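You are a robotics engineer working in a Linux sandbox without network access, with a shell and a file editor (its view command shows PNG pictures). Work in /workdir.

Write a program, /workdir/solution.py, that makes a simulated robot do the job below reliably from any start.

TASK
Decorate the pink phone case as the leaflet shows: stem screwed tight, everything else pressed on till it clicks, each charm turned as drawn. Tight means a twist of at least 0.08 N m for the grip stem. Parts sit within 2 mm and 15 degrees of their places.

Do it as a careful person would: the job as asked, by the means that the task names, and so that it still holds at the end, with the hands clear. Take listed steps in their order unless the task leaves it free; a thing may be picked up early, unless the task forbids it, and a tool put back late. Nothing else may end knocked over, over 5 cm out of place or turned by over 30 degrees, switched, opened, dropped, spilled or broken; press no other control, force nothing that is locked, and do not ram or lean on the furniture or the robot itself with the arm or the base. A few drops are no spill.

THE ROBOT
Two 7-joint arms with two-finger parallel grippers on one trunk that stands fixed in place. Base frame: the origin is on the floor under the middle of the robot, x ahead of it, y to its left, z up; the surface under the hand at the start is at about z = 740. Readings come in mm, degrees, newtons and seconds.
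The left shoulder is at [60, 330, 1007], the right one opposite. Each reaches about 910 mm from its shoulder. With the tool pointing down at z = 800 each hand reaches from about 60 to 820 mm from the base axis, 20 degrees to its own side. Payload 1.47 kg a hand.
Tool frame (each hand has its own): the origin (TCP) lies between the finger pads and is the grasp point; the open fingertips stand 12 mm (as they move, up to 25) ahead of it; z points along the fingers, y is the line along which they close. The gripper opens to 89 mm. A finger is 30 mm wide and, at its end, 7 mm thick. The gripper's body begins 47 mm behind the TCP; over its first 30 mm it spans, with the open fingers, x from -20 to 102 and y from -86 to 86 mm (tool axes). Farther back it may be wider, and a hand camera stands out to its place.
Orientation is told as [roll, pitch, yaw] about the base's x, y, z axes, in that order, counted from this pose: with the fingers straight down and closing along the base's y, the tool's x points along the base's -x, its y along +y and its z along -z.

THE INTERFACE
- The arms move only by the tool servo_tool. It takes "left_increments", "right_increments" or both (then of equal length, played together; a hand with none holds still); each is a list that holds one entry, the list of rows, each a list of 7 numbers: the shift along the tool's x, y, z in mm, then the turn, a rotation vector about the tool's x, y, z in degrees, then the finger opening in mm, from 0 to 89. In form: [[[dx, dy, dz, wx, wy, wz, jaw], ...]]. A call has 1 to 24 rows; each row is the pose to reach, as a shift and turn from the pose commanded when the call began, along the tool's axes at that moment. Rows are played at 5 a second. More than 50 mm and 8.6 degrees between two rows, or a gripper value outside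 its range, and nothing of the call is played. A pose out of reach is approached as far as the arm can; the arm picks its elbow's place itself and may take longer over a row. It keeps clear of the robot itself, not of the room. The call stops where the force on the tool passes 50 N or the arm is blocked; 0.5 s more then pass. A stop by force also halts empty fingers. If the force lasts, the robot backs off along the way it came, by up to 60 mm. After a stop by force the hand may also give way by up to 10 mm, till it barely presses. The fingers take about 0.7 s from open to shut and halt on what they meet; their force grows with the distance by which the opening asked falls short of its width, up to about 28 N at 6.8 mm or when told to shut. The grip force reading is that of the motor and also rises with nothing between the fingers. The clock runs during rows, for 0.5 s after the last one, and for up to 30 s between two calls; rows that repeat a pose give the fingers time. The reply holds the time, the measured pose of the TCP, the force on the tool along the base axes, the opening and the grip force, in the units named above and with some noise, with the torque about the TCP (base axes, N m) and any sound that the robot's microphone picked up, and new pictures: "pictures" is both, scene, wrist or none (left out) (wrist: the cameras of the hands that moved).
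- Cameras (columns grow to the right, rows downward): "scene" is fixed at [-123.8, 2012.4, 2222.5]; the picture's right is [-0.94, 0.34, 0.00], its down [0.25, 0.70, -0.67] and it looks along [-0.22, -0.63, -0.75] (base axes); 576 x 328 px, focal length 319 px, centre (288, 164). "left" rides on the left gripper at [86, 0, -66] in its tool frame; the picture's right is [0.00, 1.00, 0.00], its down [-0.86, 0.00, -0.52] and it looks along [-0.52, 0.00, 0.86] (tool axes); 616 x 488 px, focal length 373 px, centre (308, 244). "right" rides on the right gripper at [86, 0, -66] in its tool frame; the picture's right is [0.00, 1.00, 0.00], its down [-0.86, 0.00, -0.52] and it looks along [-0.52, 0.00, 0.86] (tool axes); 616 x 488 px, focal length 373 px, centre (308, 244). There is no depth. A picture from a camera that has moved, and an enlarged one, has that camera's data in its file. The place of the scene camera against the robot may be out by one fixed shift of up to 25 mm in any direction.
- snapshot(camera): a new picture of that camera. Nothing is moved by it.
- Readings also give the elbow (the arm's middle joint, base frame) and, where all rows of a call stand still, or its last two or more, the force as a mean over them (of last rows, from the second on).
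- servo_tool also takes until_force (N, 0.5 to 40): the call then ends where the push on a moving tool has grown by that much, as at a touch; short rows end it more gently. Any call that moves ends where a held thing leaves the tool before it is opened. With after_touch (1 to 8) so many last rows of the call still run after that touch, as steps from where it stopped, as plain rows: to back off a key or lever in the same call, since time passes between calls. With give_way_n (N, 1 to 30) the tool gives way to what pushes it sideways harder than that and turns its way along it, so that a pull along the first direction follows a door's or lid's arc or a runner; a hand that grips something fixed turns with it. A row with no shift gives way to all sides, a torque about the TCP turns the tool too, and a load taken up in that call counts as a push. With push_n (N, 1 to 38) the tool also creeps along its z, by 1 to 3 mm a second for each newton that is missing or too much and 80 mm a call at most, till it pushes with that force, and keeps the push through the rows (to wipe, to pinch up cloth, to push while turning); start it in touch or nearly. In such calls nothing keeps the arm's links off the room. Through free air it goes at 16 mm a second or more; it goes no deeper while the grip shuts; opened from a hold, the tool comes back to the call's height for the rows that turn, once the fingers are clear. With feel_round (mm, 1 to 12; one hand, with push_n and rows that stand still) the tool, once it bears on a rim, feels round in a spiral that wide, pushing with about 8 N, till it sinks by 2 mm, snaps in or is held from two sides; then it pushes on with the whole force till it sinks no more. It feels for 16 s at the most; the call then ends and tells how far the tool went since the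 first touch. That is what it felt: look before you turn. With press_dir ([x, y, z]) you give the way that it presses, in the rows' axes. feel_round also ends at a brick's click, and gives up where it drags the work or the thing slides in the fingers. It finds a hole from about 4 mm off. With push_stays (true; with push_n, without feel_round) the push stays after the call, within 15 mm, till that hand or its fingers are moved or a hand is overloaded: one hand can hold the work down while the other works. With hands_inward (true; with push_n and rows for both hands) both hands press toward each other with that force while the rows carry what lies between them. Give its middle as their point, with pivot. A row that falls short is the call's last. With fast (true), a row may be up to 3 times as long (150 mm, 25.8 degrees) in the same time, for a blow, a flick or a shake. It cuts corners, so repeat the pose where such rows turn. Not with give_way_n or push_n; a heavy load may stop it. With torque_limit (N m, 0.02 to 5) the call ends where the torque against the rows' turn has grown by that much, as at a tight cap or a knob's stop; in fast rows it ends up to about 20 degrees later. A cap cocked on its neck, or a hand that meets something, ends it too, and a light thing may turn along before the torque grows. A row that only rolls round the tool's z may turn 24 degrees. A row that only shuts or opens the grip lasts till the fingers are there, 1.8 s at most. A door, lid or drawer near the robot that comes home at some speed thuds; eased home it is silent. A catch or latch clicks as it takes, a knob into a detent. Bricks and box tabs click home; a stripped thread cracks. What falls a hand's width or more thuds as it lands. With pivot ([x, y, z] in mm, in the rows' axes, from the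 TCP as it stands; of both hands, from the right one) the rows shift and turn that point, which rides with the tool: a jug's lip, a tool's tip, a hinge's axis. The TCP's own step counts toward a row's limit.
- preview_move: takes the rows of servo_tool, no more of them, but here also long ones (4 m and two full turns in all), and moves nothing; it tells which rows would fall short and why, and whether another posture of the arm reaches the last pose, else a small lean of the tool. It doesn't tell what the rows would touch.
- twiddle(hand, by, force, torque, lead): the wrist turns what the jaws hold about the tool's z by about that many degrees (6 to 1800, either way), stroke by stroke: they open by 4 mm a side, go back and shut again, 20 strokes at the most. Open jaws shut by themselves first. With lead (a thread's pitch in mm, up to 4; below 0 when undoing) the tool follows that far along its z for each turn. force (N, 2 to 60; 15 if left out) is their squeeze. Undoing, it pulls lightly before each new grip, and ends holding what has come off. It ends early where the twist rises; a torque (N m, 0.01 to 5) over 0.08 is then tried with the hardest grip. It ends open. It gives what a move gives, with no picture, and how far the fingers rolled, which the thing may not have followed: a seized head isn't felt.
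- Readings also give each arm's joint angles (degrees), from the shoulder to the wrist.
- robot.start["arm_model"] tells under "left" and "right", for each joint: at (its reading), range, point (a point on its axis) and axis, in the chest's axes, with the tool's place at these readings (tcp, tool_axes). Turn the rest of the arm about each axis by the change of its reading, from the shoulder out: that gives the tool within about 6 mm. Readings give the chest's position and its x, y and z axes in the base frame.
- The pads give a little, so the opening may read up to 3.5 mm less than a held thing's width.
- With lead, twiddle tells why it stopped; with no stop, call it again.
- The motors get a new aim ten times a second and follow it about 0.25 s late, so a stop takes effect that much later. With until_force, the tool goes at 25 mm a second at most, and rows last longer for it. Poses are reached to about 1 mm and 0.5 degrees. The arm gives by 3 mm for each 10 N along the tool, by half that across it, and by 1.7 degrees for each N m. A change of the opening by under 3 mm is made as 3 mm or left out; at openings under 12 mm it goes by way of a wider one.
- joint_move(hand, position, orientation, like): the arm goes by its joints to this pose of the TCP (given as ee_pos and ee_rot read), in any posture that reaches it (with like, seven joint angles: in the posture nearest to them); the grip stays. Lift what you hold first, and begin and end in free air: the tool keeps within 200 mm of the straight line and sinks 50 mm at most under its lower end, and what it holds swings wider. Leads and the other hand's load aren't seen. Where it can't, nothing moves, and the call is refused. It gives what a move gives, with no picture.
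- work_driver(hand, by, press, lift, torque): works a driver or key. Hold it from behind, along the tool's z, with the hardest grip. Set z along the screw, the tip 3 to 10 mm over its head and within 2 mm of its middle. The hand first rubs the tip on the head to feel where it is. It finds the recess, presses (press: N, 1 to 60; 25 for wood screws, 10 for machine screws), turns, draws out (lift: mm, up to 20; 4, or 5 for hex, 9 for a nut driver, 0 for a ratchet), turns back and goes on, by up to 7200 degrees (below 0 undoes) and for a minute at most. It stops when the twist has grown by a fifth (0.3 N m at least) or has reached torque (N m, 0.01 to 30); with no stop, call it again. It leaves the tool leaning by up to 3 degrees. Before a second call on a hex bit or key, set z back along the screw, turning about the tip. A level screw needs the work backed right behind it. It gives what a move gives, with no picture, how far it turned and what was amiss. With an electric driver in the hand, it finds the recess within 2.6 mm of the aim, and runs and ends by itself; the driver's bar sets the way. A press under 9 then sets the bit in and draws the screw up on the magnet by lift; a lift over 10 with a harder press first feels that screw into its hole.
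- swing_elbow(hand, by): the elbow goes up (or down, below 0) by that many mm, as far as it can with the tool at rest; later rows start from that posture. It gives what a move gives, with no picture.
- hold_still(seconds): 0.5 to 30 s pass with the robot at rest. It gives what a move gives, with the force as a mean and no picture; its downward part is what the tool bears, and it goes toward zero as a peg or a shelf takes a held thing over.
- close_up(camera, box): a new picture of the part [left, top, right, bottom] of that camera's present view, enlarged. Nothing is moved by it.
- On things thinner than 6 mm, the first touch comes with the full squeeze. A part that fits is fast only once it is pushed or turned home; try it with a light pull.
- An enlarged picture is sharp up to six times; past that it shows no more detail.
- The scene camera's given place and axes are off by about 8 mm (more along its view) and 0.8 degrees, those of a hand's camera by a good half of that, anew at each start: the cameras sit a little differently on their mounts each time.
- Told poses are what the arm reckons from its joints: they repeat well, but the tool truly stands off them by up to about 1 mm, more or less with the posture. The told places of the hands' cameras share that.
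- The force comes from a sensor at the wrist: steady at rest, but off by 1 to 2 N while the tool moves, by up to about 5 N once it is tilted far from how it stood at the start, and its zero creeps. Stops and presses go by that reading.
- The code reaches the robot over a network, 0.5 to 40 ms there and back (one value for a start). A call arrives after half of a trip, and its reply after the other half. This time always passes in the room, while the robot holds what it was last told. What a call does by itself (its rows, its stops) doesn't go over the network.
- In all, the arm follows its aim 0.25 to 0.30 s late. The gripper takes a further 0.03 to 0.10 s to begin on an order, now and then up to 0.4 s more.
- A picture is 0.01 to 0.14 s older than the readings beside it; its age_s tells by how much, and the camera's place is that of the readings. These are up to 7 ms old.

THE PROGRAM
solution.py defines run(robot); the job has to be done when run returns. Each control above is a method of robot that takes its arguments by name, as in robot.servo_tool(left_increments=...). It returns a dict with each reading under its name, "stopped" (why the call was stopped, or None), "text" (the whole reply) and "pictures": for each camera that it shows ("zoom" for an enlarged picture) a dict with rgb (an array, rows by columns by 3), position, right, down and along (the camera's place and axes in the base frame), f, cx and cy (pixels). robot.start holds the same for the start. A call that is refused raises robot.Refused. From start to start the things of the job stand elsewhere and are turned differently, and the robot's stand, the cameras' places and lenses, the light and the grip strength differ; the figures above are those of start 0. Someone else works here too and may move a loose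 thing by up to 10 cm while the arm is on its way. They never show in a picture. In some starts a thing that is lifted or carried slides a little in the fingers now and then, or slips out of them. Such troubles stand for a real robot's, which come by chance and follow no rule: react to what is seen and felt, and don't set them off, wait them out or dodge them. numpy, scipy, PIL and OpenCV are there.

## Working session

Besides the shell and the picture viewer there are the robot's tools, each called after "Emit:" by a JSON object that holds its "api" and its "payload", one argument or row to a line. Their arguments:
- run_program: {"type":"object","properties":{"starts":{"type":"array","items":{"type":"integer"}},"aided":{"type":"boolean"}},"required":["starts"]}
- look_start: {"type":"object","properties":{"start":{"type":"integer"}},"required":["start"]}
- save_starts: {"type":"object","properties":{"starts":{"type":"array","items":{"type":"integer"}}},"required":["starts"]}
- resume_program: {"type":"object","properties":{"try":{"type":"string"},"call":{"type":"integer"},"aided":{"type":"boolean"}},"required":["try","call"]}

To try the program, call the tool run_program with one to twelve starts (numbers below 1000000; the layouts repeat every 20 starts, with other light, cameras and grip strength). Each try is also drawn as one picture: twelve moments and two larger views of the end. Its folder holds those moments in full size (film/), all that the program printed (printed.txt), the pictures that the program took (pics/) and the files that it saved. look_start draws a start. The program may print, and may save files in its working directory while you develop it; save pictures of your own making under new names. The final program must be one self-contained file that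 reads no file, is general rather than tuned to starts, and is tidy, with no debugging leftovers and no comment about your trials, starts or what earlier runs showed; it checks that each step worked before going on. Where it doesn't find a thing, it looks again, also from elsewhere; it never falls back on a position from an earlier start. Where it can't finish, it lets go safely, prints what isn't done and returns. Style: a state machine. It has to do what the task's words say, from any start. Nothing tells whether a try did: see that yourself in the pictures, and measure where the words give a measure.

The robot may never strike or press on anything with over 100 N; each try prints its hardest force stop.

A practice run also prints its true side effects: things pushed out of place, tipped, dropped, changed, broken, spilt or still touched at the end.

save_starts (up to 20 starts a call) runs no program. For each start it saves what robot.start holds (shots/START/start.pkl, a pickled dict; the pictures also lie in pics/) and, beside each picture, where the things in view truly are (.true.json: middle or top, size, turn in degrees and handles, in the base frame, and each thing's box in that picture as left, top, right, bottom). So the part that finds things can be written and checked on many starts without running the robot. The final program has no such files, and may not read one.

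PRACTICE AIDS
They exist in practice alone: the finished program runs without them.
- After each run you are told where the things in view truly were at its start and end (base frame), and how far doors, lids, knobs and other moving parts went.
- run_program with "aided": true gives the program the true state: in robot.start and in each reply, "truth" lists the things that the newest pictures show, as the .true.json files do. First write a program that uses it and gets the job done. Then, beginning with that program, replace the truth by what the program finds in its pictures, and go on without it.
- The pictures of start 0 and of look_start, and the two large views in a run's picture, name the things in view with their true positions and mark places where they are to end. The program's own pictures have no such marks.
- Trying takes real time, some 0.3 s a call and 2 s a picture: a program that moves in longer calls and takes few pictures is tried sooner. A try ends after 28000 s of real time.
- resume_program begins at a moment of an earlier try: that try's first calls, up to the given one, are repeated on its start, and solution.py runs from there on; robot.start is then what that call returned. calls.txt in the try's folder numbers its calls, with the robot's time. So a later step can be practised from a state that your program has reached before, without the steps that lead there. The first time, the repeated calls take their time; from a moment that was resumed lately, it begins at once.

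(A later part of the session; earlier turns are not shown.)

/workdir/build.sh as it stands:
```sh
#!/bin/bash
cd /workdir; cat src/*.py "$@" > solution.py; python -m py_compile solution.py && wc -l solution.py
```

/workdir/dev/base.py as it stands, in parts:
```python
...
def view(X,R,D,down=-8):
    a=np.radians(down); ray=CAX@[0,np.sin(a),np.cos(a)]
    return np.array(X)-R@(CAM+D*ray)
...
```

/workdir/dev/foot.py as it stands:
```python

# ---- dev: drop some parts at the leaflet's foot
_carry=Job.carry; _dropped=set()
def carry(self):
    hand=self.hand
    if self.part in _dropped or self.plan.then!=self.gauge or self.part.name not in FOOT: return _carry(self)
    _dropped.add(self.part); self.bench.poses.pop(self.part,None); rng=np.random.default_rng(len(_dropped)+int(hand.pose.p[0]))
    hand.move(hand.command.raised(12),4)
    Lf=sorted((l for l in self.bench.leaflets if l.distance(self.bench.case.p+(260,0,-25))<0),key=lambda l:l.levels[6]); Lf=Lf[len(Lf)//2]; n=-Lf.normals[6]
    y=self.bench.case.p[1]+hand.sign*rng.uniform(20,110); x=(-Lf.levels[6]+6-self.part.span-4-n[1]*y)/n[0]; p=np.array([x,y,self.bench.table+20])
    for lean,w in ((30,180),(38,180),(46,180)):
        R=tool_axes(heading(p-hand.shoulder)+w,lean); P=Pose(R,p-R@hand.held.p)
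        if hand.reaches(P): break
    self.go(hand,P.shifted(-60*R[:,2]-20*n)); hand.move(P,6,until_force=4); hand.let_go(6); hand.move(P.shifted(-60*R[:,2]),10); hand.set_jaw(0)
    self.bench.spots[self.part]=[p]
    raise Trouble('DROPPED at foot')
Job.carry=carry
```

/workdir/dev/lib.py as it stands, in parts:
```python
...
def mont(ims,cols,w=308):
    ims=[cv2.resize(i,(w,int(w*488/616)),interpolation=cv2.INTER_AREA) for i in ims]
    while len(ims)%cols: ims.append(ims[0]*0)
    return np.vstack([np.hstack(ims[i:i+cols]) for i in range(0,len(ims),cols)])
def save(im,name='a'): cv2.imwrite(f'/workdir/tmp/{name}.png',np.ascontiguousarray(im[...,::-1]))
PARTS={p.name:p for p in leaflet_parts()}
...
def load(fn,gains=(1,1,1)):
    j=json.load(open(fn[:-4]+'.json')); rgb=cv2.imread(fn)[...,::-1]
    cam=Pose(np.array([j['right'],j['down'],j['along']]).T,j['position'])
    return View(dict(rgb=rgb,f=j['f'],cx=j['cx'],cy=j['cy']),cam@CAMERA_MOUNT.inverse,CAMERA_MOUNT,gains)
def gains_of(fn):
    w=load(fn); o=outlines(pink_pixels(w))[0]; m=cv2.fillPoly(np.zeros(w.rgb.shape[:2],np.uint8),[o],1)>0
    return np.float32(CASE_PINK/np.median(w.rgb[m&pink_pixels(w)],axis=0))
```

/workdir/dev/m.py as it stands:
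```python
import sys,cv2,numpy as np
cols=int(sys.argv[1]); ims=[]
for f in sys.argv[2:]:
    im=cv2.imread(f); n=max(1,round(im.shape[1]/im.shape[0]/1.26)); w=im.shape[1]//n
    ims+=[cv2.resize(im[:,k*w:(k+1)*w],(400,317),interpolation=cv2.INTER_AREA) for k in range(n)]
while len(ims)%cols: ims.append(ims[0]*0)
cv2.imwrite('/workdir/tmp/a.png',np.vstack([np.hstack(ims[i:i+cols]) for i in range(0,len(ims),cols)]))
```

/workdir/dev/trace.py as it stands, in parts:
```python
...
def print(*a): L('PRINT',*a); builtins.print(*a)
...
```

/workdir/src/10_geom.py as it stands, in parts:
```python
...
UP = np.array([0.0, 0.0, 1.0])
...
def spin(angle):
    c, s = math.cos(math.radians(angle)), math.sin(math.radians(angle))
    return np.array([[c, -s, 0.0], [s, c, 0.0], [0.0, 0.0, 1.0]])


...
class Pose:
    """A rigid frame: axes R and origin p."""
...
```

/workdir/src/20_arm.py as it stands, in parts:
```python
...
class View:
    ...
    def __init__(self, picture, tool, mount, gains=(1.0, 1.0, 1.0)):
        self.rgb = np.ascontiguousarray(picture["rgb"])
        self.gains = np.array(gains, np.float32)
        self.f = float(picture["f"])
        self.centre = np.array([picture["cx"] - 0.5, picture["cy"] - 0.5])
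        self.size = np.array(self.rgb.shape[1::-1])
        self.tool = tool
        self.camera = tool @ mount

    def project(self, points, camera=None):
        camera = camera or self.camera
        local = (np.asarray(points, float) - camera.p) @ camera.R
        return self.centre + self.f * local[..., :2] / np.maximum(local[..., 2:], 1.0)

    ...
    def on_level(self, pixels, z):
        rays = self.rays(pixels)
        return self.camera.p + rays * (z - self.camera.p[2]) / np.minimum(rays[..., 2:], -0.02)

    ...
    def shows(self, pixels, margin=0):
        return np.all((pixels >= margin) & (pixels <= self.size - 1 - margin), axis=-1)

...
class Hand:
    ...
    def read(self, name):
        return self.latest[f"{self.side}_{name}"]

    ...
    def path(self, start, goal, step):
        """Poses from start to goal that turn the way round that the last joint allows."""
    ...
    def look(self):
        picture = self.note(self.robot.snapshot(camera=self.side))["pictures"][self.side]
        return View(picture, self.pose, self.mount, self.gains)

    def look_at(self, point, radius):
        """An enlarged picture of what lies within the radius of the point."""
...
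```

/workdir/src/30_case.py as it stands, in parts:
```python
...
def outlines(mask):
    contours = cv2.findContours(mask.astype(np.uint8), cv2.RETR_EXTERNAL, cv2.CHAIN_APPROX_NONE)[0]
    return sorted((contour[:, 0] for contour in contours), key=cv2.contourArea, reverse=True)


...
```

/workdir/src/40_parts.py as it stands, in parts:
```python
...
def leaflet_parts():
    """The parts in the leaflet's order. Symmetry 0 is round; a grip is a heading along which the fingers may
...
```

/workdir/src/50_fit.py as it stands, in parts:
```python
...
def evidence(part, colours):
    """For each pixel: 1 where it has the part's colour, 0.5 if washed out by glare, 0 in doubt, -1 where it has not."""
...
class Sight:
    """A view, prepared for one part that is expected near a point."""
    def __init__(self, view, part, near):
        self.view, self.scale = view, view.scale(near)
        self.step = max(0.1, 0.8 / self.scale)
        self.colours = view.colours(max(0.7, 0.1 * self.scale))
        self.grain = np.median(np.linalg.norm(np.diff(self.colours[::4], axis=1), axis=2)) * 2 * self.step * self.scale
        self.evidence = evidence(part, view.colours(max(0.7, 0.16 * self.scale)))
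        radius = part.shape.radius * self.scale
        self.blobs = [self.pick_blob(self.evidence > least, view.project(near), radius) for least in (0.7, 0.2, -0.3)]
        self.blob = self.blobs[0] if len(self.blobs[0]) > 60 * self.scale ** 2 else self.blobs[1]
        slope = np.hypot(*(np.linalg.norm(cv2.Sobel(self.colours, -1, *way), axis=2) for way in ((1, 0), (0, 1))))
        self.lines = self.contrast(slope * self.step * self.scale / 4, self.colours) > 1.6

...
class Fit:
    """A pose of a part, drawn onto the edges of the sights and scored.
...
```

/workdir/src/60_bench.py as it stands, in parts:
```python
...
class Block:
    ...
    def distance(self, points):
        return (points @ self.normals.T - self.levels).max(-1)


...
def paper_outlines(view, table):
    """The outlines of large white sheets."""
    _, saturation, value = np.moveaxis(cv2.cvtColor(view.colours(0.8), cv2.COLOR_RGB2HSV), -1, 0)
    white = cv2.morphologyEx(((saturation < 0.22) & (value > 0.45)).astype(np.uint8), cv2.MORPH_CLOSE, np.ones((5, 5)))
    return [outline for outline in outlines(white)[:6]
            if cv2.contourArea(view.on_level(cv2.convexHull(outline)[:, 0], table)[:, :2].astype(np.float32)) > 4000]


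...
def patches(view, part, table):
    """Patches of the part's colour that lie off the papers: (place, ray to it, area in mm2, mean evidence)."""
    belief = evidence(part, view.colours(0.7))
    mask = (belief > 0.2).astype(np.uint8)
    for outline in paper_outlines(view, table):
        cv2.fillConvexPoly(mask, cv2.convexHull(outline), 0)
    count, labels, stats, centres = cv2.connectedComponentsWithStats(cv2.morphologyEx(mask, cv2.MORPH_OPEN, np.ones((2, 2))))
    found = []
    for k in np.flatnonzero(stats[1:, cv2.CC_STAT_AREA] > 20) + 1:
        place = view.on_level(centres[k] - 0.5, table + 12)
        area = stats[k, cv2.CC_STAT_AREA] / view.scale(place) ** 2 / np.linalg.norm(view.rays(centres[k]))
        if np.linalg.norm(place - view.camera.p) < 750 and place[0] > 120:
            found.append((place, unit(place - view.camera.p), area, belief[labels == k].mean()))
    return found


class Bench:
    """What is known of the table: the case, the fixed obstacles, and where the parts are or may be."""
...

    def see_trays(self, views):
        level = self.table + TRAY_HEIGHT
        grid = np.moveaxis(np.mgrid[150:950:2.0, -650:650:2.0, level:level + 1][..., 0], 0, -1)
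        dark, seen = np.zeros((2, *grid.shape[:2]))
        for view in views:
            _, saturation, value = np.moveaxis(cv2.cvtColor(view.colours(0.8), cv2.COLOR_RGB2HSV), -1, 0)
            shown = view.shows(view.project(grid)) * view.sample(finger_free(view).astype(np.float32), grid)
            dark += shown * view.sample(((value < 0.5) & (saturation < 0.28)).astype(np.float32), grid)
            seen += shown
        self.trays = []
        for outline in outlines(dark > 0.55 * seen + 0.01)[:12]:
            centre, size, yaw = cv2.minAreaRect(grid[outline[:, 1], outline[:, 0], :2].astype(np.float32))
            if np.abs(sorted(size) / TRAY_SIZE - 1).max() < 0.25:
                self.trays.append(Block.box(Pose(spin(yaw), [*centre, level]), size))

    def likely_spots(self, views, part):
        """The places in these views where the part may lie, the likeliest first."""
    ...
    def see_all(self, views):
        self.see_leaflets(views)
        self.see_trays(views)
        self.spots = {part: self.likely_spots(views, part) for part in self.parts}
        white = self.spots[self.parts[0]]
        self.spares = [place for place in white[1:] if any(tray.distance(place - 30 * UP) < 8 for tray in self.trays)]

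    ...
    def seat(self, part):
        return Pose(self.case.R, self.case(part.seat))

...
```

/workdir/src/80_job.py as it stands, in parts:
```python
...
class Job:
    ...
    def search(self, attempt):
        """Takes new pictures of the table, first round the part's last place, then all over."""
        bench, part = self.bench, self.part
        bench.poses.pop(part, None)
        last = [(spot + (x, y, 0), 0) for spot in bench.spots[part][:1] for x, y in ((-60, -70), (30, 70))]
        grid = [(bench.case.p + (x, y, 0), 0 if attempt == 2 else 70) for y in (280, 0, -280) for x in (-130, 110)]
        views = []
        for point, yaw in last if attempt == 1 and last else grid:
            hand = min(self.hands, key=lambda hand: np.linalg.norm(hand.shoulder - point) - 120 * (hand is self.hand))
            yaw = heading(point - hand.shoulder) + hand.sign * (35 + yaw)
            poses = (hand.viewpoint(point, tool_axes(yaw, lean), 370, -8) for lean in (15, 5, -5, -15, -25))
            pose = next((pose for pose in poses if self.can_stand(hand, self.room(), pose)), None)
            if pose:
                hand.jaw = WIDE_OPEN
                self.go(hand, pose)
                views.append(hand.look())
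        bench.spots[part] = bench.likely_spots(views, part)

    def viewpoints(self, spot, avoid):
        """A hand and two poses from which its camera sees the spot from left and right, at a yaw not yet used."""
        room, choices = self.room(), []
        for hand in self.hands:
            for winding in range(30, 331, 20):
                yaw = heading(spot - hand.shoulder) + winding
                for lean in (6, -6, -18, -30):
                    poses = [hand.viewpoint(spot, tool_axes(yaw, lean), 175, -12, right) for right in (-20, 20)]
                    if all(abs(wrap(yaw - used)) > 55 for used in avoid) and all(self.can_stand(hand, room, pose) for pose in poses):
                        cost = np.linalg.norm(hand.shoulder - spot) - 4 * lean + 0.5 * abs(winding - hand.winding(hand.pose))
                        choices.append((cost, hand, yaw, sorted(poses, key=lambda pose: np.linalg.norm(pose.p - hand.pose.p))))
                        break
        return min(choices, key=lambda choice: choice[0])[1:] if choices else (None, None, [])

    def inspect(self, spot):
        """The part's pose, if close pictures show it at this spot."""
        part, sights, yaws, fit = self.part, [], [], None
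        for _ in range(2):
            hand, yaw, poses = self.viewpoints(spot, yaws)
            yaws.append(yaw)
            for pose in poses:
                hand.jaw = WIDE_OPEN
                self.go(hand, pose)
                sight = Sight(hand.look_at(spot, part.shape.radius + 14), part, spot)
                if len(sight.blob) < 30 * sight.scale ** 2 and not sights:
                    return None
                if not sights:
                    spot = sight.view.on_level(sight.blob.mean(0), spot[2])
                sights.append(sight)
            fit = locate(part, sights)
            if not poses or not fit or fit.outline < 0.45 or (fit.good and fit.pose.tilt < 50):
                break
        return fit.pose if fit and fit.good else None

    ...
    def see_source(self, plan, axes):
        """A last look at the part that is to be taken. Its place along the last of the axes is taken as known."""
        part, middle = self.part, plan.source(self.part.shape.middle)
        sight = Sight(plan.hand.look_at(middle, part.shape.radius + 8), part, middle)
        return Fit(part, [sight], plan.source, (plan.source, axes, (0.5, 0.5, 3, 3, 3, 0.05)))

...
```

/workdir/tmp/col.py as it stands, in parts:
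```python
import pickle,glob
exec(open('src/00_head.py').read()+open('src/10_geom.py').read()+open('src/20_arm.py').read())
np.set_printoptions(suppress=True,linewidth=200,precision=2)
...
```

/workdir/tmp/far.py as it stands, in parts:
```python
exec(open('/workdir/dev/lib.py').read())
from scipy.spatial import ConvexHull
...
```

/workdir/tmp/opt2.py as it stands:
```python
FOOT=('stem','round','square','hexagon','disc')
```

View /workdir/tmp/a.png

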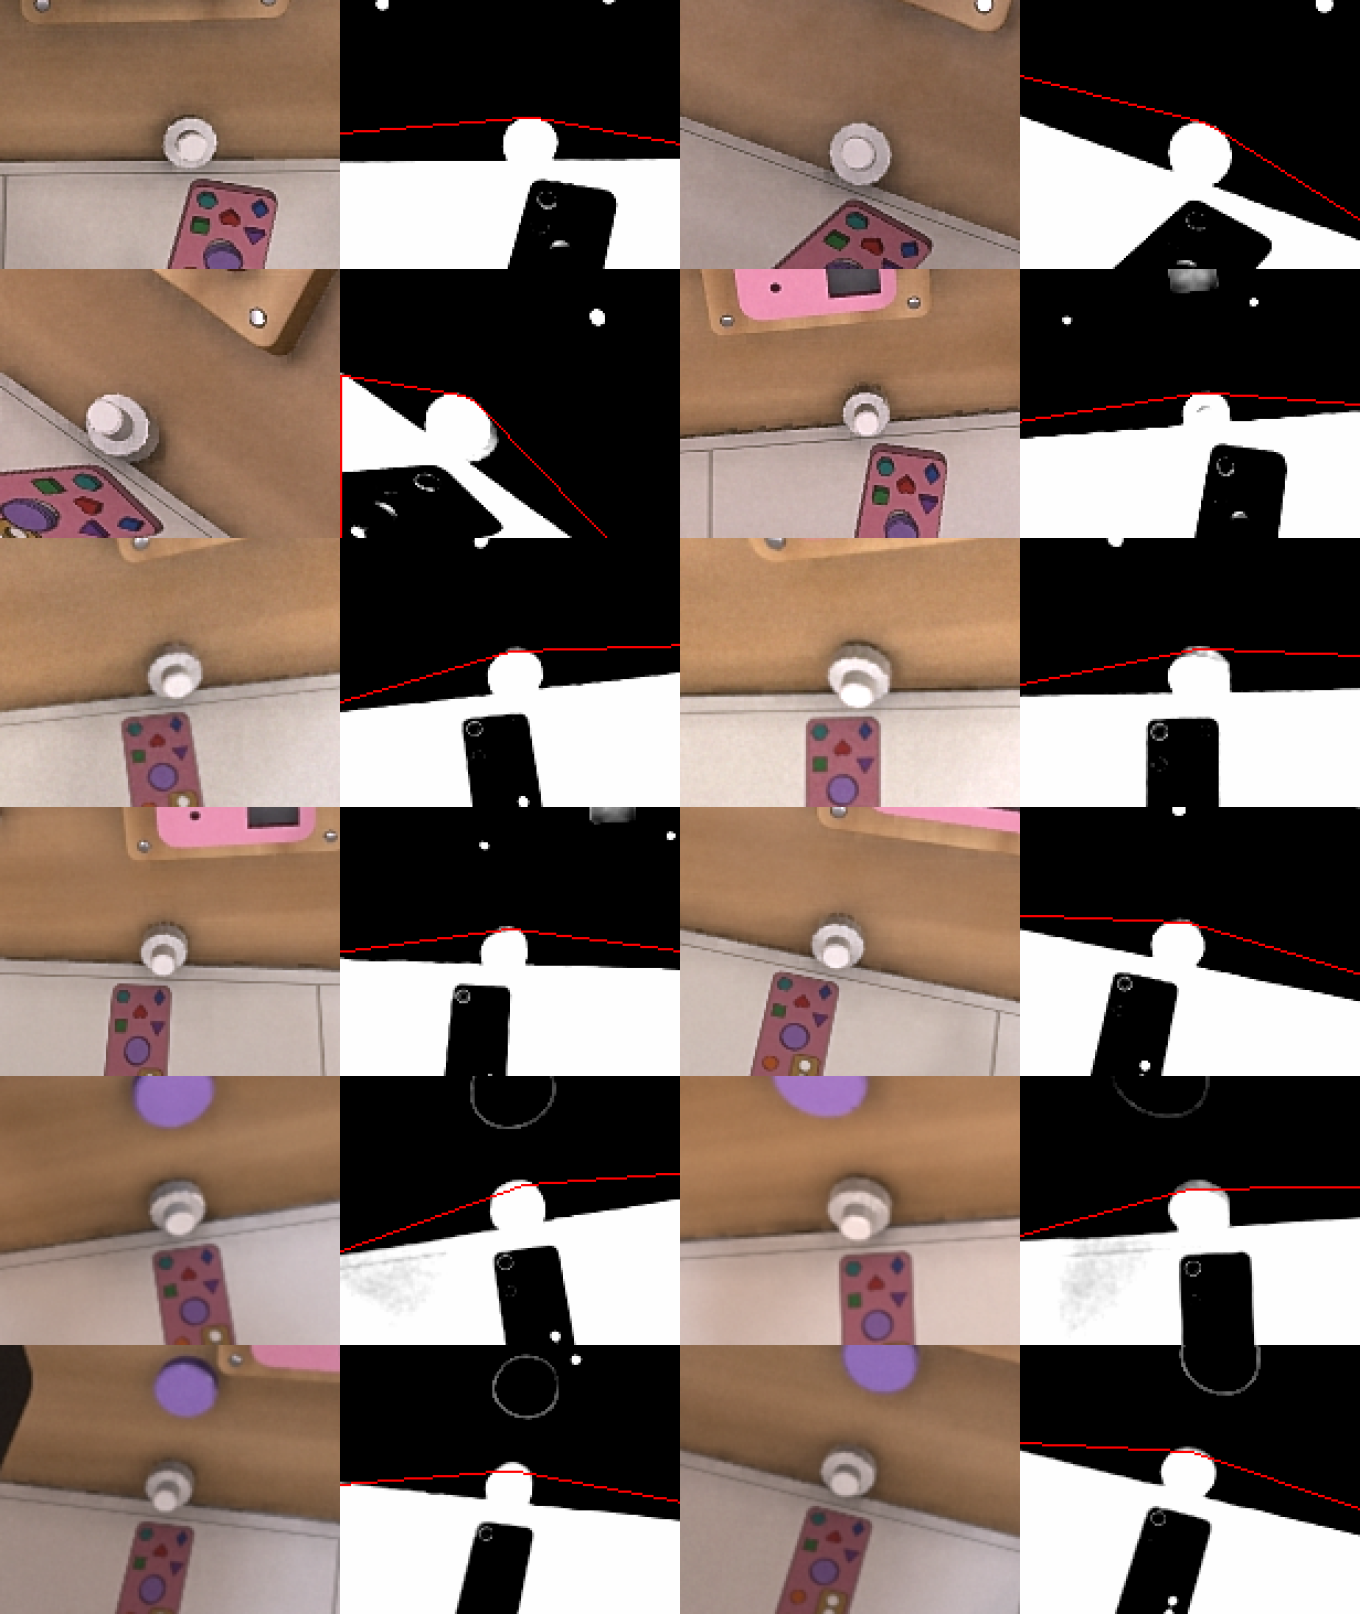

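```bash
cd /workdir && python3 - <<'E'
def sub(fn,a,b):
    s=open(fn).read(); assert s.count(a)==1,(fn,a,s.count(a)); open(fn,'w').write(s.replace(a,b))
f='src/20_arm.py'
sub(f,'''        self.camera = tool @ mount
''','''        self.camera = tool @ mount
        self.blind = np.zeros(self.rgb.shape[:2], bool)
''')
f='src/50_fit.py'
sub(f,'''        radius = part.shape.radius * self.scale
''','''        self.evidence[view.blind] = -0.4
        radius = part.shape.radius * self.scale
''')
f='src/60_bench.py'
sub(f,'''    white = cv2.morphologyEx(((saturation < 0.22) & (value > 0.45)).astype(np.uint8), cv2.MORPH_CLOSE, np.ones((5, 5)))
    return [outline for outline in outlines(white)[:6]''','''    white = ((saturation < 0.22) & (value > 0.45) & ~view.blind).astype(np.uint8)
    return [outline for outline in outlines(cv2.morphologyEx(white, cv2.MORPH_CLOSE, np.ones((5, 5))))[:6]''')
sub(f,"    mask = (belief > 0.2).astype(np.uint8)","    mask = ((belief > 0.2) & ~view.blind).astype(np.uint8)")
sub(f,'''    def see_trays(self, views):''','''    def mask(self, view):
        """Marks where a leaflet hides the table in this view, so that its colours count for no part."""
        points = view.on_level(np.indices(view.size).T, self.table)
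        for leaflet in self.leaflets:
            view.blind |= leaflet.distance(points) < -2
        return view

    def see_trays(self, views):''')
sub(f,'''        self.see_trays(views)
''','''        self.see_trays(views)
        views = [self.mask(view) for view in views]
''')
f='src/80_job.py'
sub(f,"views.append(hand.look())","views.append(bench.mask(hand.look()))")
sub(f,'''    def viewpoints(self, spot, avoid):''','''    def sight(self, hand, part, point, margin):
        """A close picture of a part that is expected at this point."""
        return Sight(self.bench.mask(hand.look_at(point, part.shape.radius + margin)), part, point)

    def viewpoints(self, spot, avoid):''')
sub(f,"sight = Sight(hand.look_at(spot, part.shape.radius + 14), part, spot)","sight = self.sight(hand, part, spot, 14)")
sub(f,'''        part, middle = self.part, plan.source(self.part.shape.middle)
        sight = Sight(plan.hand.look_at(middle, part.shape.radius + 8), part, middle)
        return Fit(part, [sight]''','''        sight = self.sight(plan.hand, self.part, plan.source(self.part.shape.middle), 8)
        return Fit(self.part, [sight]''')
E
grep -n "Sight(" src/80_job.py
cat > tmp/srch.py <<'E'
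exec(open('/workdir/dev/lib.py').read())
ims=[]
for s,t,c in ((85,(652,89,751),(488,70)),(96,(754,-25,751),(588,20)),(99,(822,-15,751),(638,70))):
    d='runs/043_start%d/pics/'%s; fs=sorted(glob.glob(d+'*[tf].png')); G={k:gains_of([f for f in fs if k in f][4]) for k in('left','right')}; n=0
    ld=lambda f: load(f,G['left' if 'left' in f else 'right'])
    B=Bench(Pose(spin(-90),[*c,769]),leaflet_parts()); t0=time.time(); B.see_all([ld(f) for f in fs if 0<int(os.path.basename(f)[:3])<10]); print(time.time()-t0,len(B.leaflets))
    for f in fs:
        if 'scene' in f or int(os.path.basename(f)[:3])<56: continue
        v=B.mask(ld(f)); px=v.project(np.array(t,float))
        if not v.shows(px,30): continue
        n+=1
        if n>4: break
        im=np.clip(v.rgb*v.gains,0,255).astype(np.uint8); im[v.blind]//=2
        for o in paper_outlines(v,740): cv2.polylines(im,[cv2.convexHull(o)],True,(255,0,0),2)
        ims+=[im]
        print(s,f[-14:],[(p[0].round(),round(p[2])) for p in patches(v,PARTS['stem'],740) if np.linalg.norm(p[0]-t)<40],[p.round() for p in B.likely_spots([v],B.parts[0])][:2])
save(mont(ims,4,340))
E
python3 tmp/srch.py
```

```text
193:        return Sight(self.bench.mask(hand.look_at(point, part.shape.radius + margin)), part, point)
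364:        fit = Fit(stem, [Sight(hand.look_at(seat.p + 10 * UP, 26), stem, seat.p)], seat, (seat, np.eye(3), (0.1, 0.1, 1, 3, 3, 0.05)))
372:        sight = Sight(hand.look_at(expected(part.shape.middle), part.shape.radius + 8), part, expected.p)
471:        sight = Sight(hand.look_at(seat.p, part.shape.radius + 10), part, seat.p)
1.556276559829712 5
85 /088_right.png [(array([654.,  98., 752.]), 445)] [array([654.,  98., 752.]), array([527.,  99., 752.])]
85 s/094_left.png [(array([656.,  95., 752.]), 481)] [array([556.,  93., 752.]), array([656.,  95., 752.])]
85 s/108_left.png [(array([656.,  99., 752.]), 434)] [array([656.,  99., 752.]), array([475., 275., 752.])]
85 s/110_left.png [(array([653.,  97., 752.]), 246)] [array([546.,  97., 752.]), array([509., -76., 752.])]
1.6040139198303223 5
96 /075_right.png [(array([751., -23., 752.]), 334)] [array([751., -23., 752.]), array([1016.,  133.,  752.])]
96 /078_right.png [(array([749., -19., 752.]), 223)] [array([ 995., -193.,  752.]), array([749., -19., 752.])]
96 s/094_left.png [(array([751., -26., 752.]), 188)] [array([ 606., -140.,  752.]), array([643.,  36., 752.])]
96 s/096_left.png [(array([751., -30., 752.]), 294)] [array([751., -30., 752.]), array([ 600., -141.,  752.])]
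1.451195240020752 4
99 /070_right.png [(array([814., -11., 752.]), 312)] [array([814., -11., 752.]), array([651., -78., 752.])]
99 /072_right.png [(array([815.,  -9., 752.]), 235)] [array([1071., -163.,  752.]), array([815.,  -9., 752.])]
99 s/089_left.png [(array([812., -15., 752.]), 328)] [array([ 894., -135.,  752.]), array([812., -15., 752.])]
99 s/091_left.png [(array([814., -16., 752.]), 409)] [array([814., -16., 752.]), array([645., -84., 752.])]
```

View /workdir/tmp/a.png

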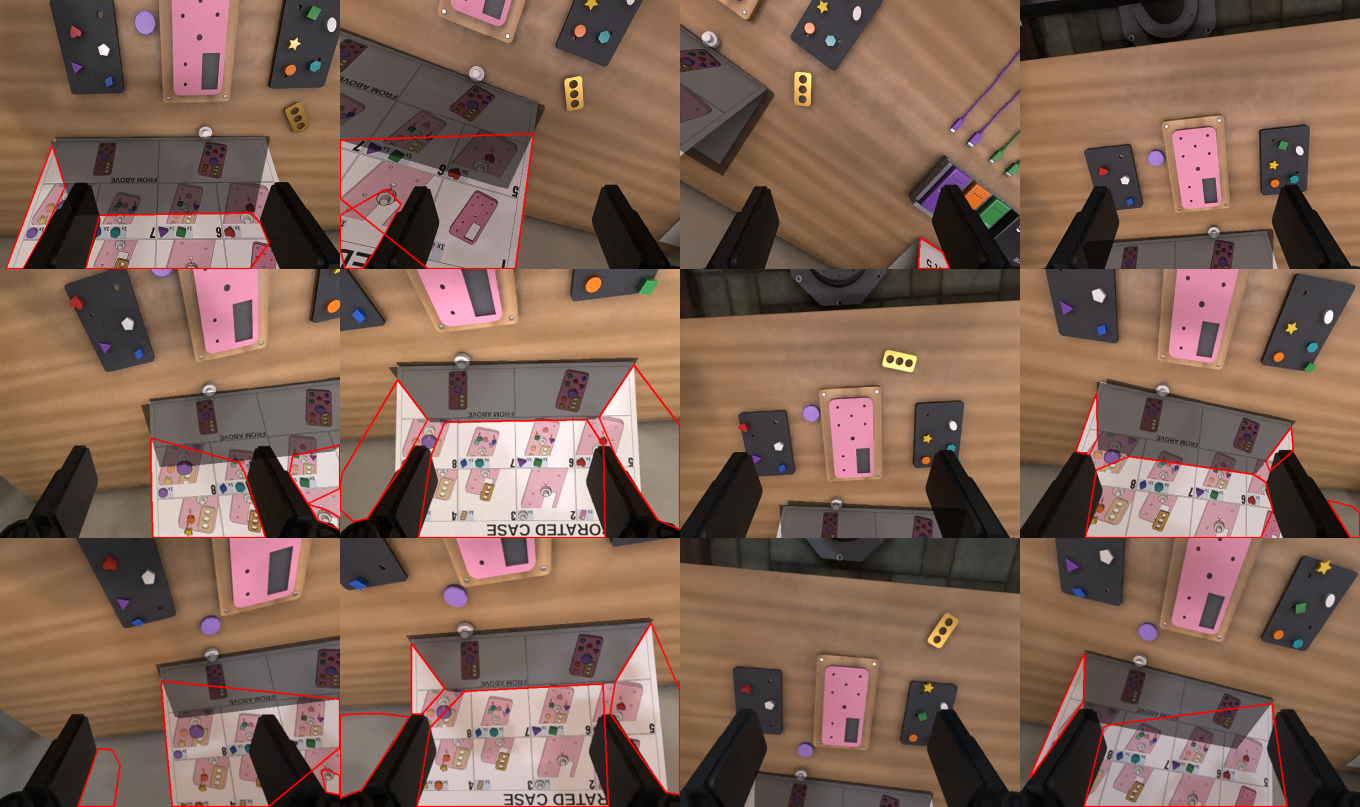

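```bash
cd /workdir && python3 - <<'E'
def sub(fn,a,b):
    s=open(fn).read(); assert s.count(a)==1,(fn,a,s.count(a)); open(fn,'w').write(s.replace(a,b))
f='src/60_bench.py'
sub(f,'''    def mask(self, view):
        """Marks where a leaflet hides the table in this view, so that its colours count for no part."""
        points = view.on_level(np.indices(view.size).T, self.table)
        for leaflet in self.leaflets:
            view.blind |= leaflet.distance(points) < -2
        return view
''','''    def mask(self, view, near=None):
        """Marks the leaflets in a view, or just those near a point, so that their colours count for no part."""
        pixels = 4 * np.indices(view.size // 4).T + 1.5
        points = np.array([view.on_level(pixels, z) for z in np.arange(self.table, view.camera.p[2], 40)])
        for leaflet in self.leaflets:
            if near is None or leaflet.distance(near) < 50:
                view.blind |= cv2.resize(leaflet.distance(points).min(0), view.size) < -2
        return view
''')
f='src/80_job.py'
sub(f,"return Sight(self.bench.mask(hand.look_at(point, part.shape.radius + margin)), part, point)","return Sight(self.bench.mask(hand.look_at(point, part.shape.radius + margin), point), part, point)")
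sub(f,"        fit = Fit(stem, [Sight(hand.look_at(seat.p + 10 * UP, 26), stem, seat.p)], seat, (seat, np.eye(3), (0.1, 0.1, 1, 3, 3, 0.05)))",
"        sight = self.sight(hand, stem, seat(stem.shape.middle), 6)\n        fit = Fit(stem, [sight], seat, (seat, np.eye(3), (0.1, 0.1, 1, 3, 3, 0.05)))")
sub(f,"sight = Sight(hand.look_at(expected(part.shape.middle), part.shape.radius + 8), part, expected.p)","sight = self.sight(hand, part, expected(part.shape.middle), 8)")
sub(f,"sight = Sight(hand.look_at(seat.p, part.shape.radius + 10), part, seat.p)","sight = self.sight(hand, part, seat(part.shape.middle), 10)")
E
python3 tmp/srch.py; ./build.sh dev/trace.py dev/foot.py tmp/opt2.py
```

```text
1.141686201095581 5
85 /088_right.png [(array([654.,  98., 752.]), 445)] [array([654.,  98., 752.]), array([527.,  99., 752.])]
85 s/094_left.png [(array([656.,  95., 752.]), 481)] [array([556.,  93., 752.]), array([656.,  95., 752.])]
85 s/108_left.png [(array([656.,  99., 752.]), 434)] [array([656.,  99., 752.]), array([475., 275., 752.])]
85 s/110_left.png [(array([653.,  97., 752.]), 246)] [array([546.,  97., 752.]), array([509., -76., 752.])]
1.1647076606750488 5
96 /075_right.png [(array([751., -23., 752.]), 334)] [array([751., -23., 752.]), array([ 602., -130.,  752.])]
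96 /078_right.png [(array([749., -19., 752.]), 223)] [array([ 899., -219.,  752.]), array([841., 277., 752.])]
96 s/094_left.png [(array([751., -27., 752.]), 189)] [array([ 606., -140.,  752.]), array([643.,  36., 752.])]
96 s/096_left.png [(array([751., -30., 752.]), 294)] [array([751., -30., 752.]), array([ 600., -141.,  752.])]
0.9946045875549316 4
99 /070_right.png [(array([814., -11., 752.]), 313)] [array([814., -11., 752.]), array([651., -78., 752.])]
99 /072_right.png [(array([815.,  -9., 752.]), 236)] [array([ 869., -130.,  752.]), array([ 960., -178.,  752.])]
99 s/089_left.png [(array([812., -15., 752.]), 328)] [array([812., -15., 752.]), array([648., -84., 752.])]
99 s/091_left.png [(array([814., -16., 752.]), 411)] [array([814., -16., 752.]), array([963., 336., 752.])]
1771 solution.py
```

Emit:
{"api": "run_program", "payload": {
  "starts": [99,96,85],
  "aided": true
}}

```text
start 99: the program ran to its end; ended at 442 s after 269 calls; force stops 0; side effects: none; picture: runs/044_start99/film.png
truly, at the start (base frame, mm): star charm middle [583.0, 230.0, 758.0], turned 11.0 degrees; round charm middle [698.0, 220.0, 754.0], turned -90.0 degrees; triangle charm middle [675.0, -131.0, 754.0], turned -115.0 degrees; square charm middle [645.0, 229.0, 758.0], turned 27.0 degrees; heart charm middle [615.0, -123.0, 758.0], turned -108.0 degrees; diamond charm middle [709.0, -120.0, 758.0], turned -20.0 degrees; hexagon charm middle [704.0, 260.0, 758.0], turned -108.0 degrees; camera guard middle [474.0, 240.0, 744.0], turned 66.0 degrees; grip stem middle [598.0, -80.0, 759.0], turned -90.0 degrees; grip disc middle [758.0, -8.0, 745.0], turned 175.0 degrees; oval charm middle [623.0, 270.0, 754.0], turned -65.0 degrees; charm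 case middle [638.0, 70.0, 762.0], turned -90.0 degrees; pentagon charm middle [649.0, -80.0, 754.0], turned -65.0 degrees
truly, at the end (base frame, mm): star charm middle [583.0, 230.0, 758.0], turned 11.0 degrees; round charm middle [698.0, 220.0, 754.0], turned -90.0 degrees; triangle charm middle [675.0, -131.0, 754.0], turned -115.0 degrees; square charm middle [645.0, 229.0, 758.0], turned 27.0 degrees; heart charm middle [615.0, -123.0, 758.0], turned -108.0 degrees; diamond charm middle [709.0, -120.0, 758.0], turned -20.0 degrees; hexagon charm middle [704.0, 260.0, 758.0], turned -108.0 degrees; camera guard middle [474.0, 240.0, 744.0], turned 66.0 degrees; grip stem middle [823.0, -18.0, 751.0], turned -13.0 degrees; grip disc middle [758.0, -8.0, 745.0], turned 175.0 degrees; purple lead middle [538.0, 565.0, 742.0]; oval charm middle [623.0, 270.0, 754.0], turned -65.0 degrees
stem: DROPPED at foot
stem: it is nowhere to be seen
stem: it is nowhere to be seen
stem: it is nowhere to be seen
Not done: stem, guard, round, star, heart, square, triangle, hexagon, diamond, disc

start 96: the program ran to its end; ended at 927 s after 541 calls; force stops 0; side effects: none; picture: runs/044_start96/film.png
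truly, at the start (base frame, mm): star charm middle [599.0, 170.0, 754.0], turned -70.0 degrees; round charm middle [648.0, 170.0, 754.0], turned -90.0 degrees; triangle charm middle [625.0, -181.0, 754.0], turned -115.0 degrees; square charm middle [658.0, 233.0, 758.0], turned 164.0 degrees; heart charm middle [550.0, -190.0, 758.0], turned -117.0 degrees; diamond charm middle [648.0, -130.0, 754.0], turned -120.0 degrees; hexagon charm middle [623.0, 220.0, 754.0], turned -75.0 degrees; camera guard middle [442.0, 114.0, 744.0], turned 165.0 degrees; grip stem middle [548.0, -130.0, 759.0], turned -90.0 degrees; grip disc middle [536.0, -59.0, 745.0], turned 94.0 degrees; pentagon charm middle [599.0, -130.0, 754.0], turned -65.0 degrees; oval charm middle [573.0, 220.0, 754.0], turned -65.0 degrees; charm case middle [588.0, 20.0, 762.0], turned -90.0 degrees
truly, at the end (base frame, mm): star charm middle [654.0, -2.0, 771.0], turned -90.0 degrees; round charm middle [621.0, -2.0, 771.0], turned 47.0 degrees; triangle charm middle [557.0, 44.0, 771.0], turned -90.0 degrees; square charm middle [554.0, -6.0, 771.0], turned 91.0 degrees; heart charm middle [536.0, 19.0, 771.0], turned -90.0 degrees; hexagon charm middle [518.0, -6.0, 771.0], turned -30.0 degrees; camera guard middle [634.0, 38.0, 770.0], turned 90.0 degrees; grip stem middle [583.0, 19.0, 776.0], turned 160.0 degrees; grip disc middle [583.0, 19.0, 787.0], turned -160.0 degrees; purple lead middle [488.0, 515.0, 742.0]
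stem: DROPPED at foot
round: DROPPED at foot
square: DROPPED at foot
hexagon: DROPPED at foot
disc: DROPPED at foot
The case is decorated.

start 85: the program ran to its end; ended at 469 s after 302 calls; force stops 0; side effects: none; picture: runs/044_start85/film.png
truly, at the start (base frame, mm): star charm middle [499.0, 220.0, 754.0], turned -70.0 degrees; round charm middle [537.0, 221.0, 758.0], turned 44.0 degrees; triangle charm middle [525.0, -131.0, 754.0], turned -115.0 degrees; square charm middle [457.0, 237.0, 758.0], turned 69.0 degrees; heart charm middle [470.0, -119.0, 758.0], turned -76.0 degrees; diamond charm middle [548.0, -80.0, 754.0], turned -120.0 degrees; hexagon charm middle [532.0, 259.0, 758.0], turned 5.0 degrees; camera guard middle [629.0, 263.0, 744.0], turned 121.0 degrees; grip stem middle [448.0, -80.0, 759.0], turned -90.0 degrees; grip disc middle [462.0, -13.0, 745.0], turned 1.0 degrees; oval charm middle [473.0, 270.0, 754.0], turned -65.0 degrees; pentagon charm middle [499.0, -80.0, 754.0], turned -65.0 degrees; charm case middle [488.0, 70.0, 762.0], turned -90.0 degrees; small purple plug middle [507.0, 541.0, 744.0], turned -90.0 degrees
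truly, at the end (base frame, mm): star charm middle [499.0, 220.0, 754.0], turned -70.0 degrees; round charm middle [537.0, 221.0, 758.0], turned 44.0 degrees; square charm middle [457.0, 237.0, 758.0], turned 69.0 degrees; diamond charm middle [548.0, -80.0, 754.0], turned -120.0 degrees; hexagon charm middle [532.0, 259.0, 758.0], turned 5.0 degrees; camera guard middle [629.0, 263.0, 744.0], turned 121.0 degrees; grip stem middle [653.0, 167.0, 751.0], turned 1.0 degrees; grip disc middle [462.0, -13.0, 745.0], turned 1.0 degrees; oval charm middle [473.0, 270.0, 754.0], turned -65.0 degrees; pocket power bank middle [623.0, 595.0, 771.0], turned -90.0 degrees; charm case middle [488.0, 70.0, 762.0], turned -90.0 degrees; pentagon charm middle [499.0, -80.0, 754.0], turned -65.0 degrees
stem: DROPPED at foot
stem: it is nowhere to be seen
stem: it is nowhere to be seen
stem: it is nowhere to be seen
Not done: stem, guard, round, star, heart, square, triangle, hexagon, diamond, disc
```

```bash
cd /workdir && python3 dev/sum.py 044_start96 | cut -c1-200; for s in 85 99; do grep " fit \|PRINT" runs/044_start$s/trace.txt | cut -c1-140 | sed -n 3,14p; done; python3 dev/m.py 4 $(for s in 85 99; do ls runs/044_start$s/f*inspect.jpg | sed -n 2,5p; done)
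```

```text
##### 044_start96

45.8 stem: T0 r(gaug,0,0,0) !!DROPPED at foot RECOVER
80.2 stem: T1 l(set_,-100,20,-3) SET_DOWN
128.7 stem: T0 l(gaug,0,0,0) =>z776 y161 T0
236.0 guard: T0 l(gaug,0,0,-0) =>z770 y91 T0
280.2 round: T0 l(gaug,0,0,0) !!DROPPED at foot RECOVER
312.5 round: T1 l(gaug,0,10,-4) =>z771 y47 T0
368.1 star: T0 l(gaug,-90,0,0) =>z771 y-90 T0
408.3 heart: T3 r(gaug,90,0,0) =>z771 y-90 T0
456.7 square: T0 l(gaug,0,0,-7) !!DROPPED at foot RECOVER
493.5 square: T90 l(set_,-180,55,-0) SET_DOWN
539.0 square: T32 l(gaug,0,0,7) =>z771 y91 T0
582.4 triangle: T1 r(gaug,-90,0,-4) =>z771 y-90 T0
632.9 hexagon: T1 l(gaug,90,0,-0) !!DROPPED at foot RECOVER
678.0 hexagon: T29 l(set_,147,26,5) SET_DOWN
717.1 hexagon: T1 l(gaug,90,0,-0) =>z771 y-30 T0
774.8 diamond: T1 r(gaug,-36,0,0) =>z771 y-90 T0
822.5 disc: T0 r(gaug,0,0,-4) !!DROPPED at foot RECOVER
860.1 disc: T0 r(gaug,0,10,4) =>z787 y-160 T0 FINISH !!The case is decorated.
  80.3 PRINT stem: DROPPED at foot
 116.1  fit inspect [499.85 -79.56 744.89] tilt 100.9 yaw -154.6 score -218 out 0.24 amiss 0.24 err [-160.  -246.7   -7.4] T22
 163.4  fit inspect [541.54  86.24 777.68] tilt 2.1 yaw 10.3 score -991 out 0.27 amiss 0.92 err [-111.2  -80.8   33.7] T22
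 169.2  fit inspect [665.87 178.39 761.19] tilt 106.8 yaw 145.1 score -801 out 0.19 amiss 1.01 err [ 6.3 12.4  8.2] T22
 204.1  fit inspect [533.72  86.7  788.59] tilt 123.5 yaw 30.3 score -1068 out 0.26 amiss 1.35 err [-121.2  -74.8   33.7] T22
 215.1 PRINT stem: it is nowhere to be seen
 281.9  fit inspect [544.51  85.75 785.85] tilt 172.5 yaw 177.6 score -1059 out 0.14 amiss 1.05 err [-108.6  -82.2   27.9] T22
 311.9  fit inspect [529.81  84.4  793.63] tilt 178.2 yaw 173.7 score -891 out 0.18 amiss 0.90 err [-123.2  -82.8   35.6] T22
 318.2  fit inspect [661.07 192.13 731.16] tilt 54.3 yaw -13.4 score -853 out 0.13 amiss 1.55 err [  4.1  21.1 -15.8] T22
 328.5 PRINT stem: it is nowhere to be seen
 343.7  fit inspect [532.5   91.31 781.26] tilt 2.0 yaw 1.9 score -1103 out 0.21 amiss 1.25 err [-120.4  -75.9   37.3] T22
 358.4  fit inspect [662.45 191.26 732.33] tilt 54.7 yaw -20.3 score -860 out 0.13 amiss 1.52 err [  4.7  21.1 -14.6] T22
  70.9 PRINT stem: DROPPED at foot
  88.4  fit inspect [646.72 -76.78 747.75] tilt 104.9 yaw 33.0 score -241 out 0.25 amiss 0.21 err [-173.2  -64.8   -5. ] T0
 124.2  fit inspect [646.6  -76.84 747.11] tilt 105.9 yaw 33.2 score -229 out 0.22 amiss 0.21 err [-173.5  -64.9   -5.8] T0
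 138.4  fit inspect [623.   268.17 749.6 ] tilt 93.0 yaw 1.2 score -248 out 0.19 amiss 0.23 err [-200.2  293.2   -1.8] T0
 157.8  fit inspect [646.6  -77.21 747.04] tilt 105.2 yaw 32.8 score -229 out 0.25 amiss 0.21 err [-173.5  -65.3   -5.8] T0
 166.5  fit inspect [ 342.41 -344.44  726.94] tilt 165.6 yaw -89.6 score -256 out 0.18 amiss 0.44 err [-482.1 -327.3  -30.8] T0
 179.3  fit inspect [621.33 275.21 749.8 ] tilt 105.4 yaw 30.8 score -259 out 0.24 amiss 0.24 err [-199.   287.    -3.1] T0
 192.8 PRINT stem: it is nowhere to be seen
 204.8  fit inspect [649.82 -78.24 746.94] tilt 105.5 yaw -88.8 score -238 out 0.20 amiss 0.22 err [-179.   -63.6   -5.9] T0
 220.7  fit inspect [646.49 -76.82 747.67] tilt 104.6 yaw 33.3 score -233 out 0.23 amiss 0.21 err [-173.4  -64.9   -5.1] T0
 253.7  fit inspect [646.71 -77.02 747.45] tilt 104.5 yaw 32.6 score -226 out 0.23 amiss 0.21 err [-173.3  -65.1   -5.3] T0
 266.9  fit inspect [625.01 269.24 747.83] tilt 86.9 yaw 24.1 score -221 out 0.25 amiss 0.23 err [-200.9  293.6   -2.8] T0
```

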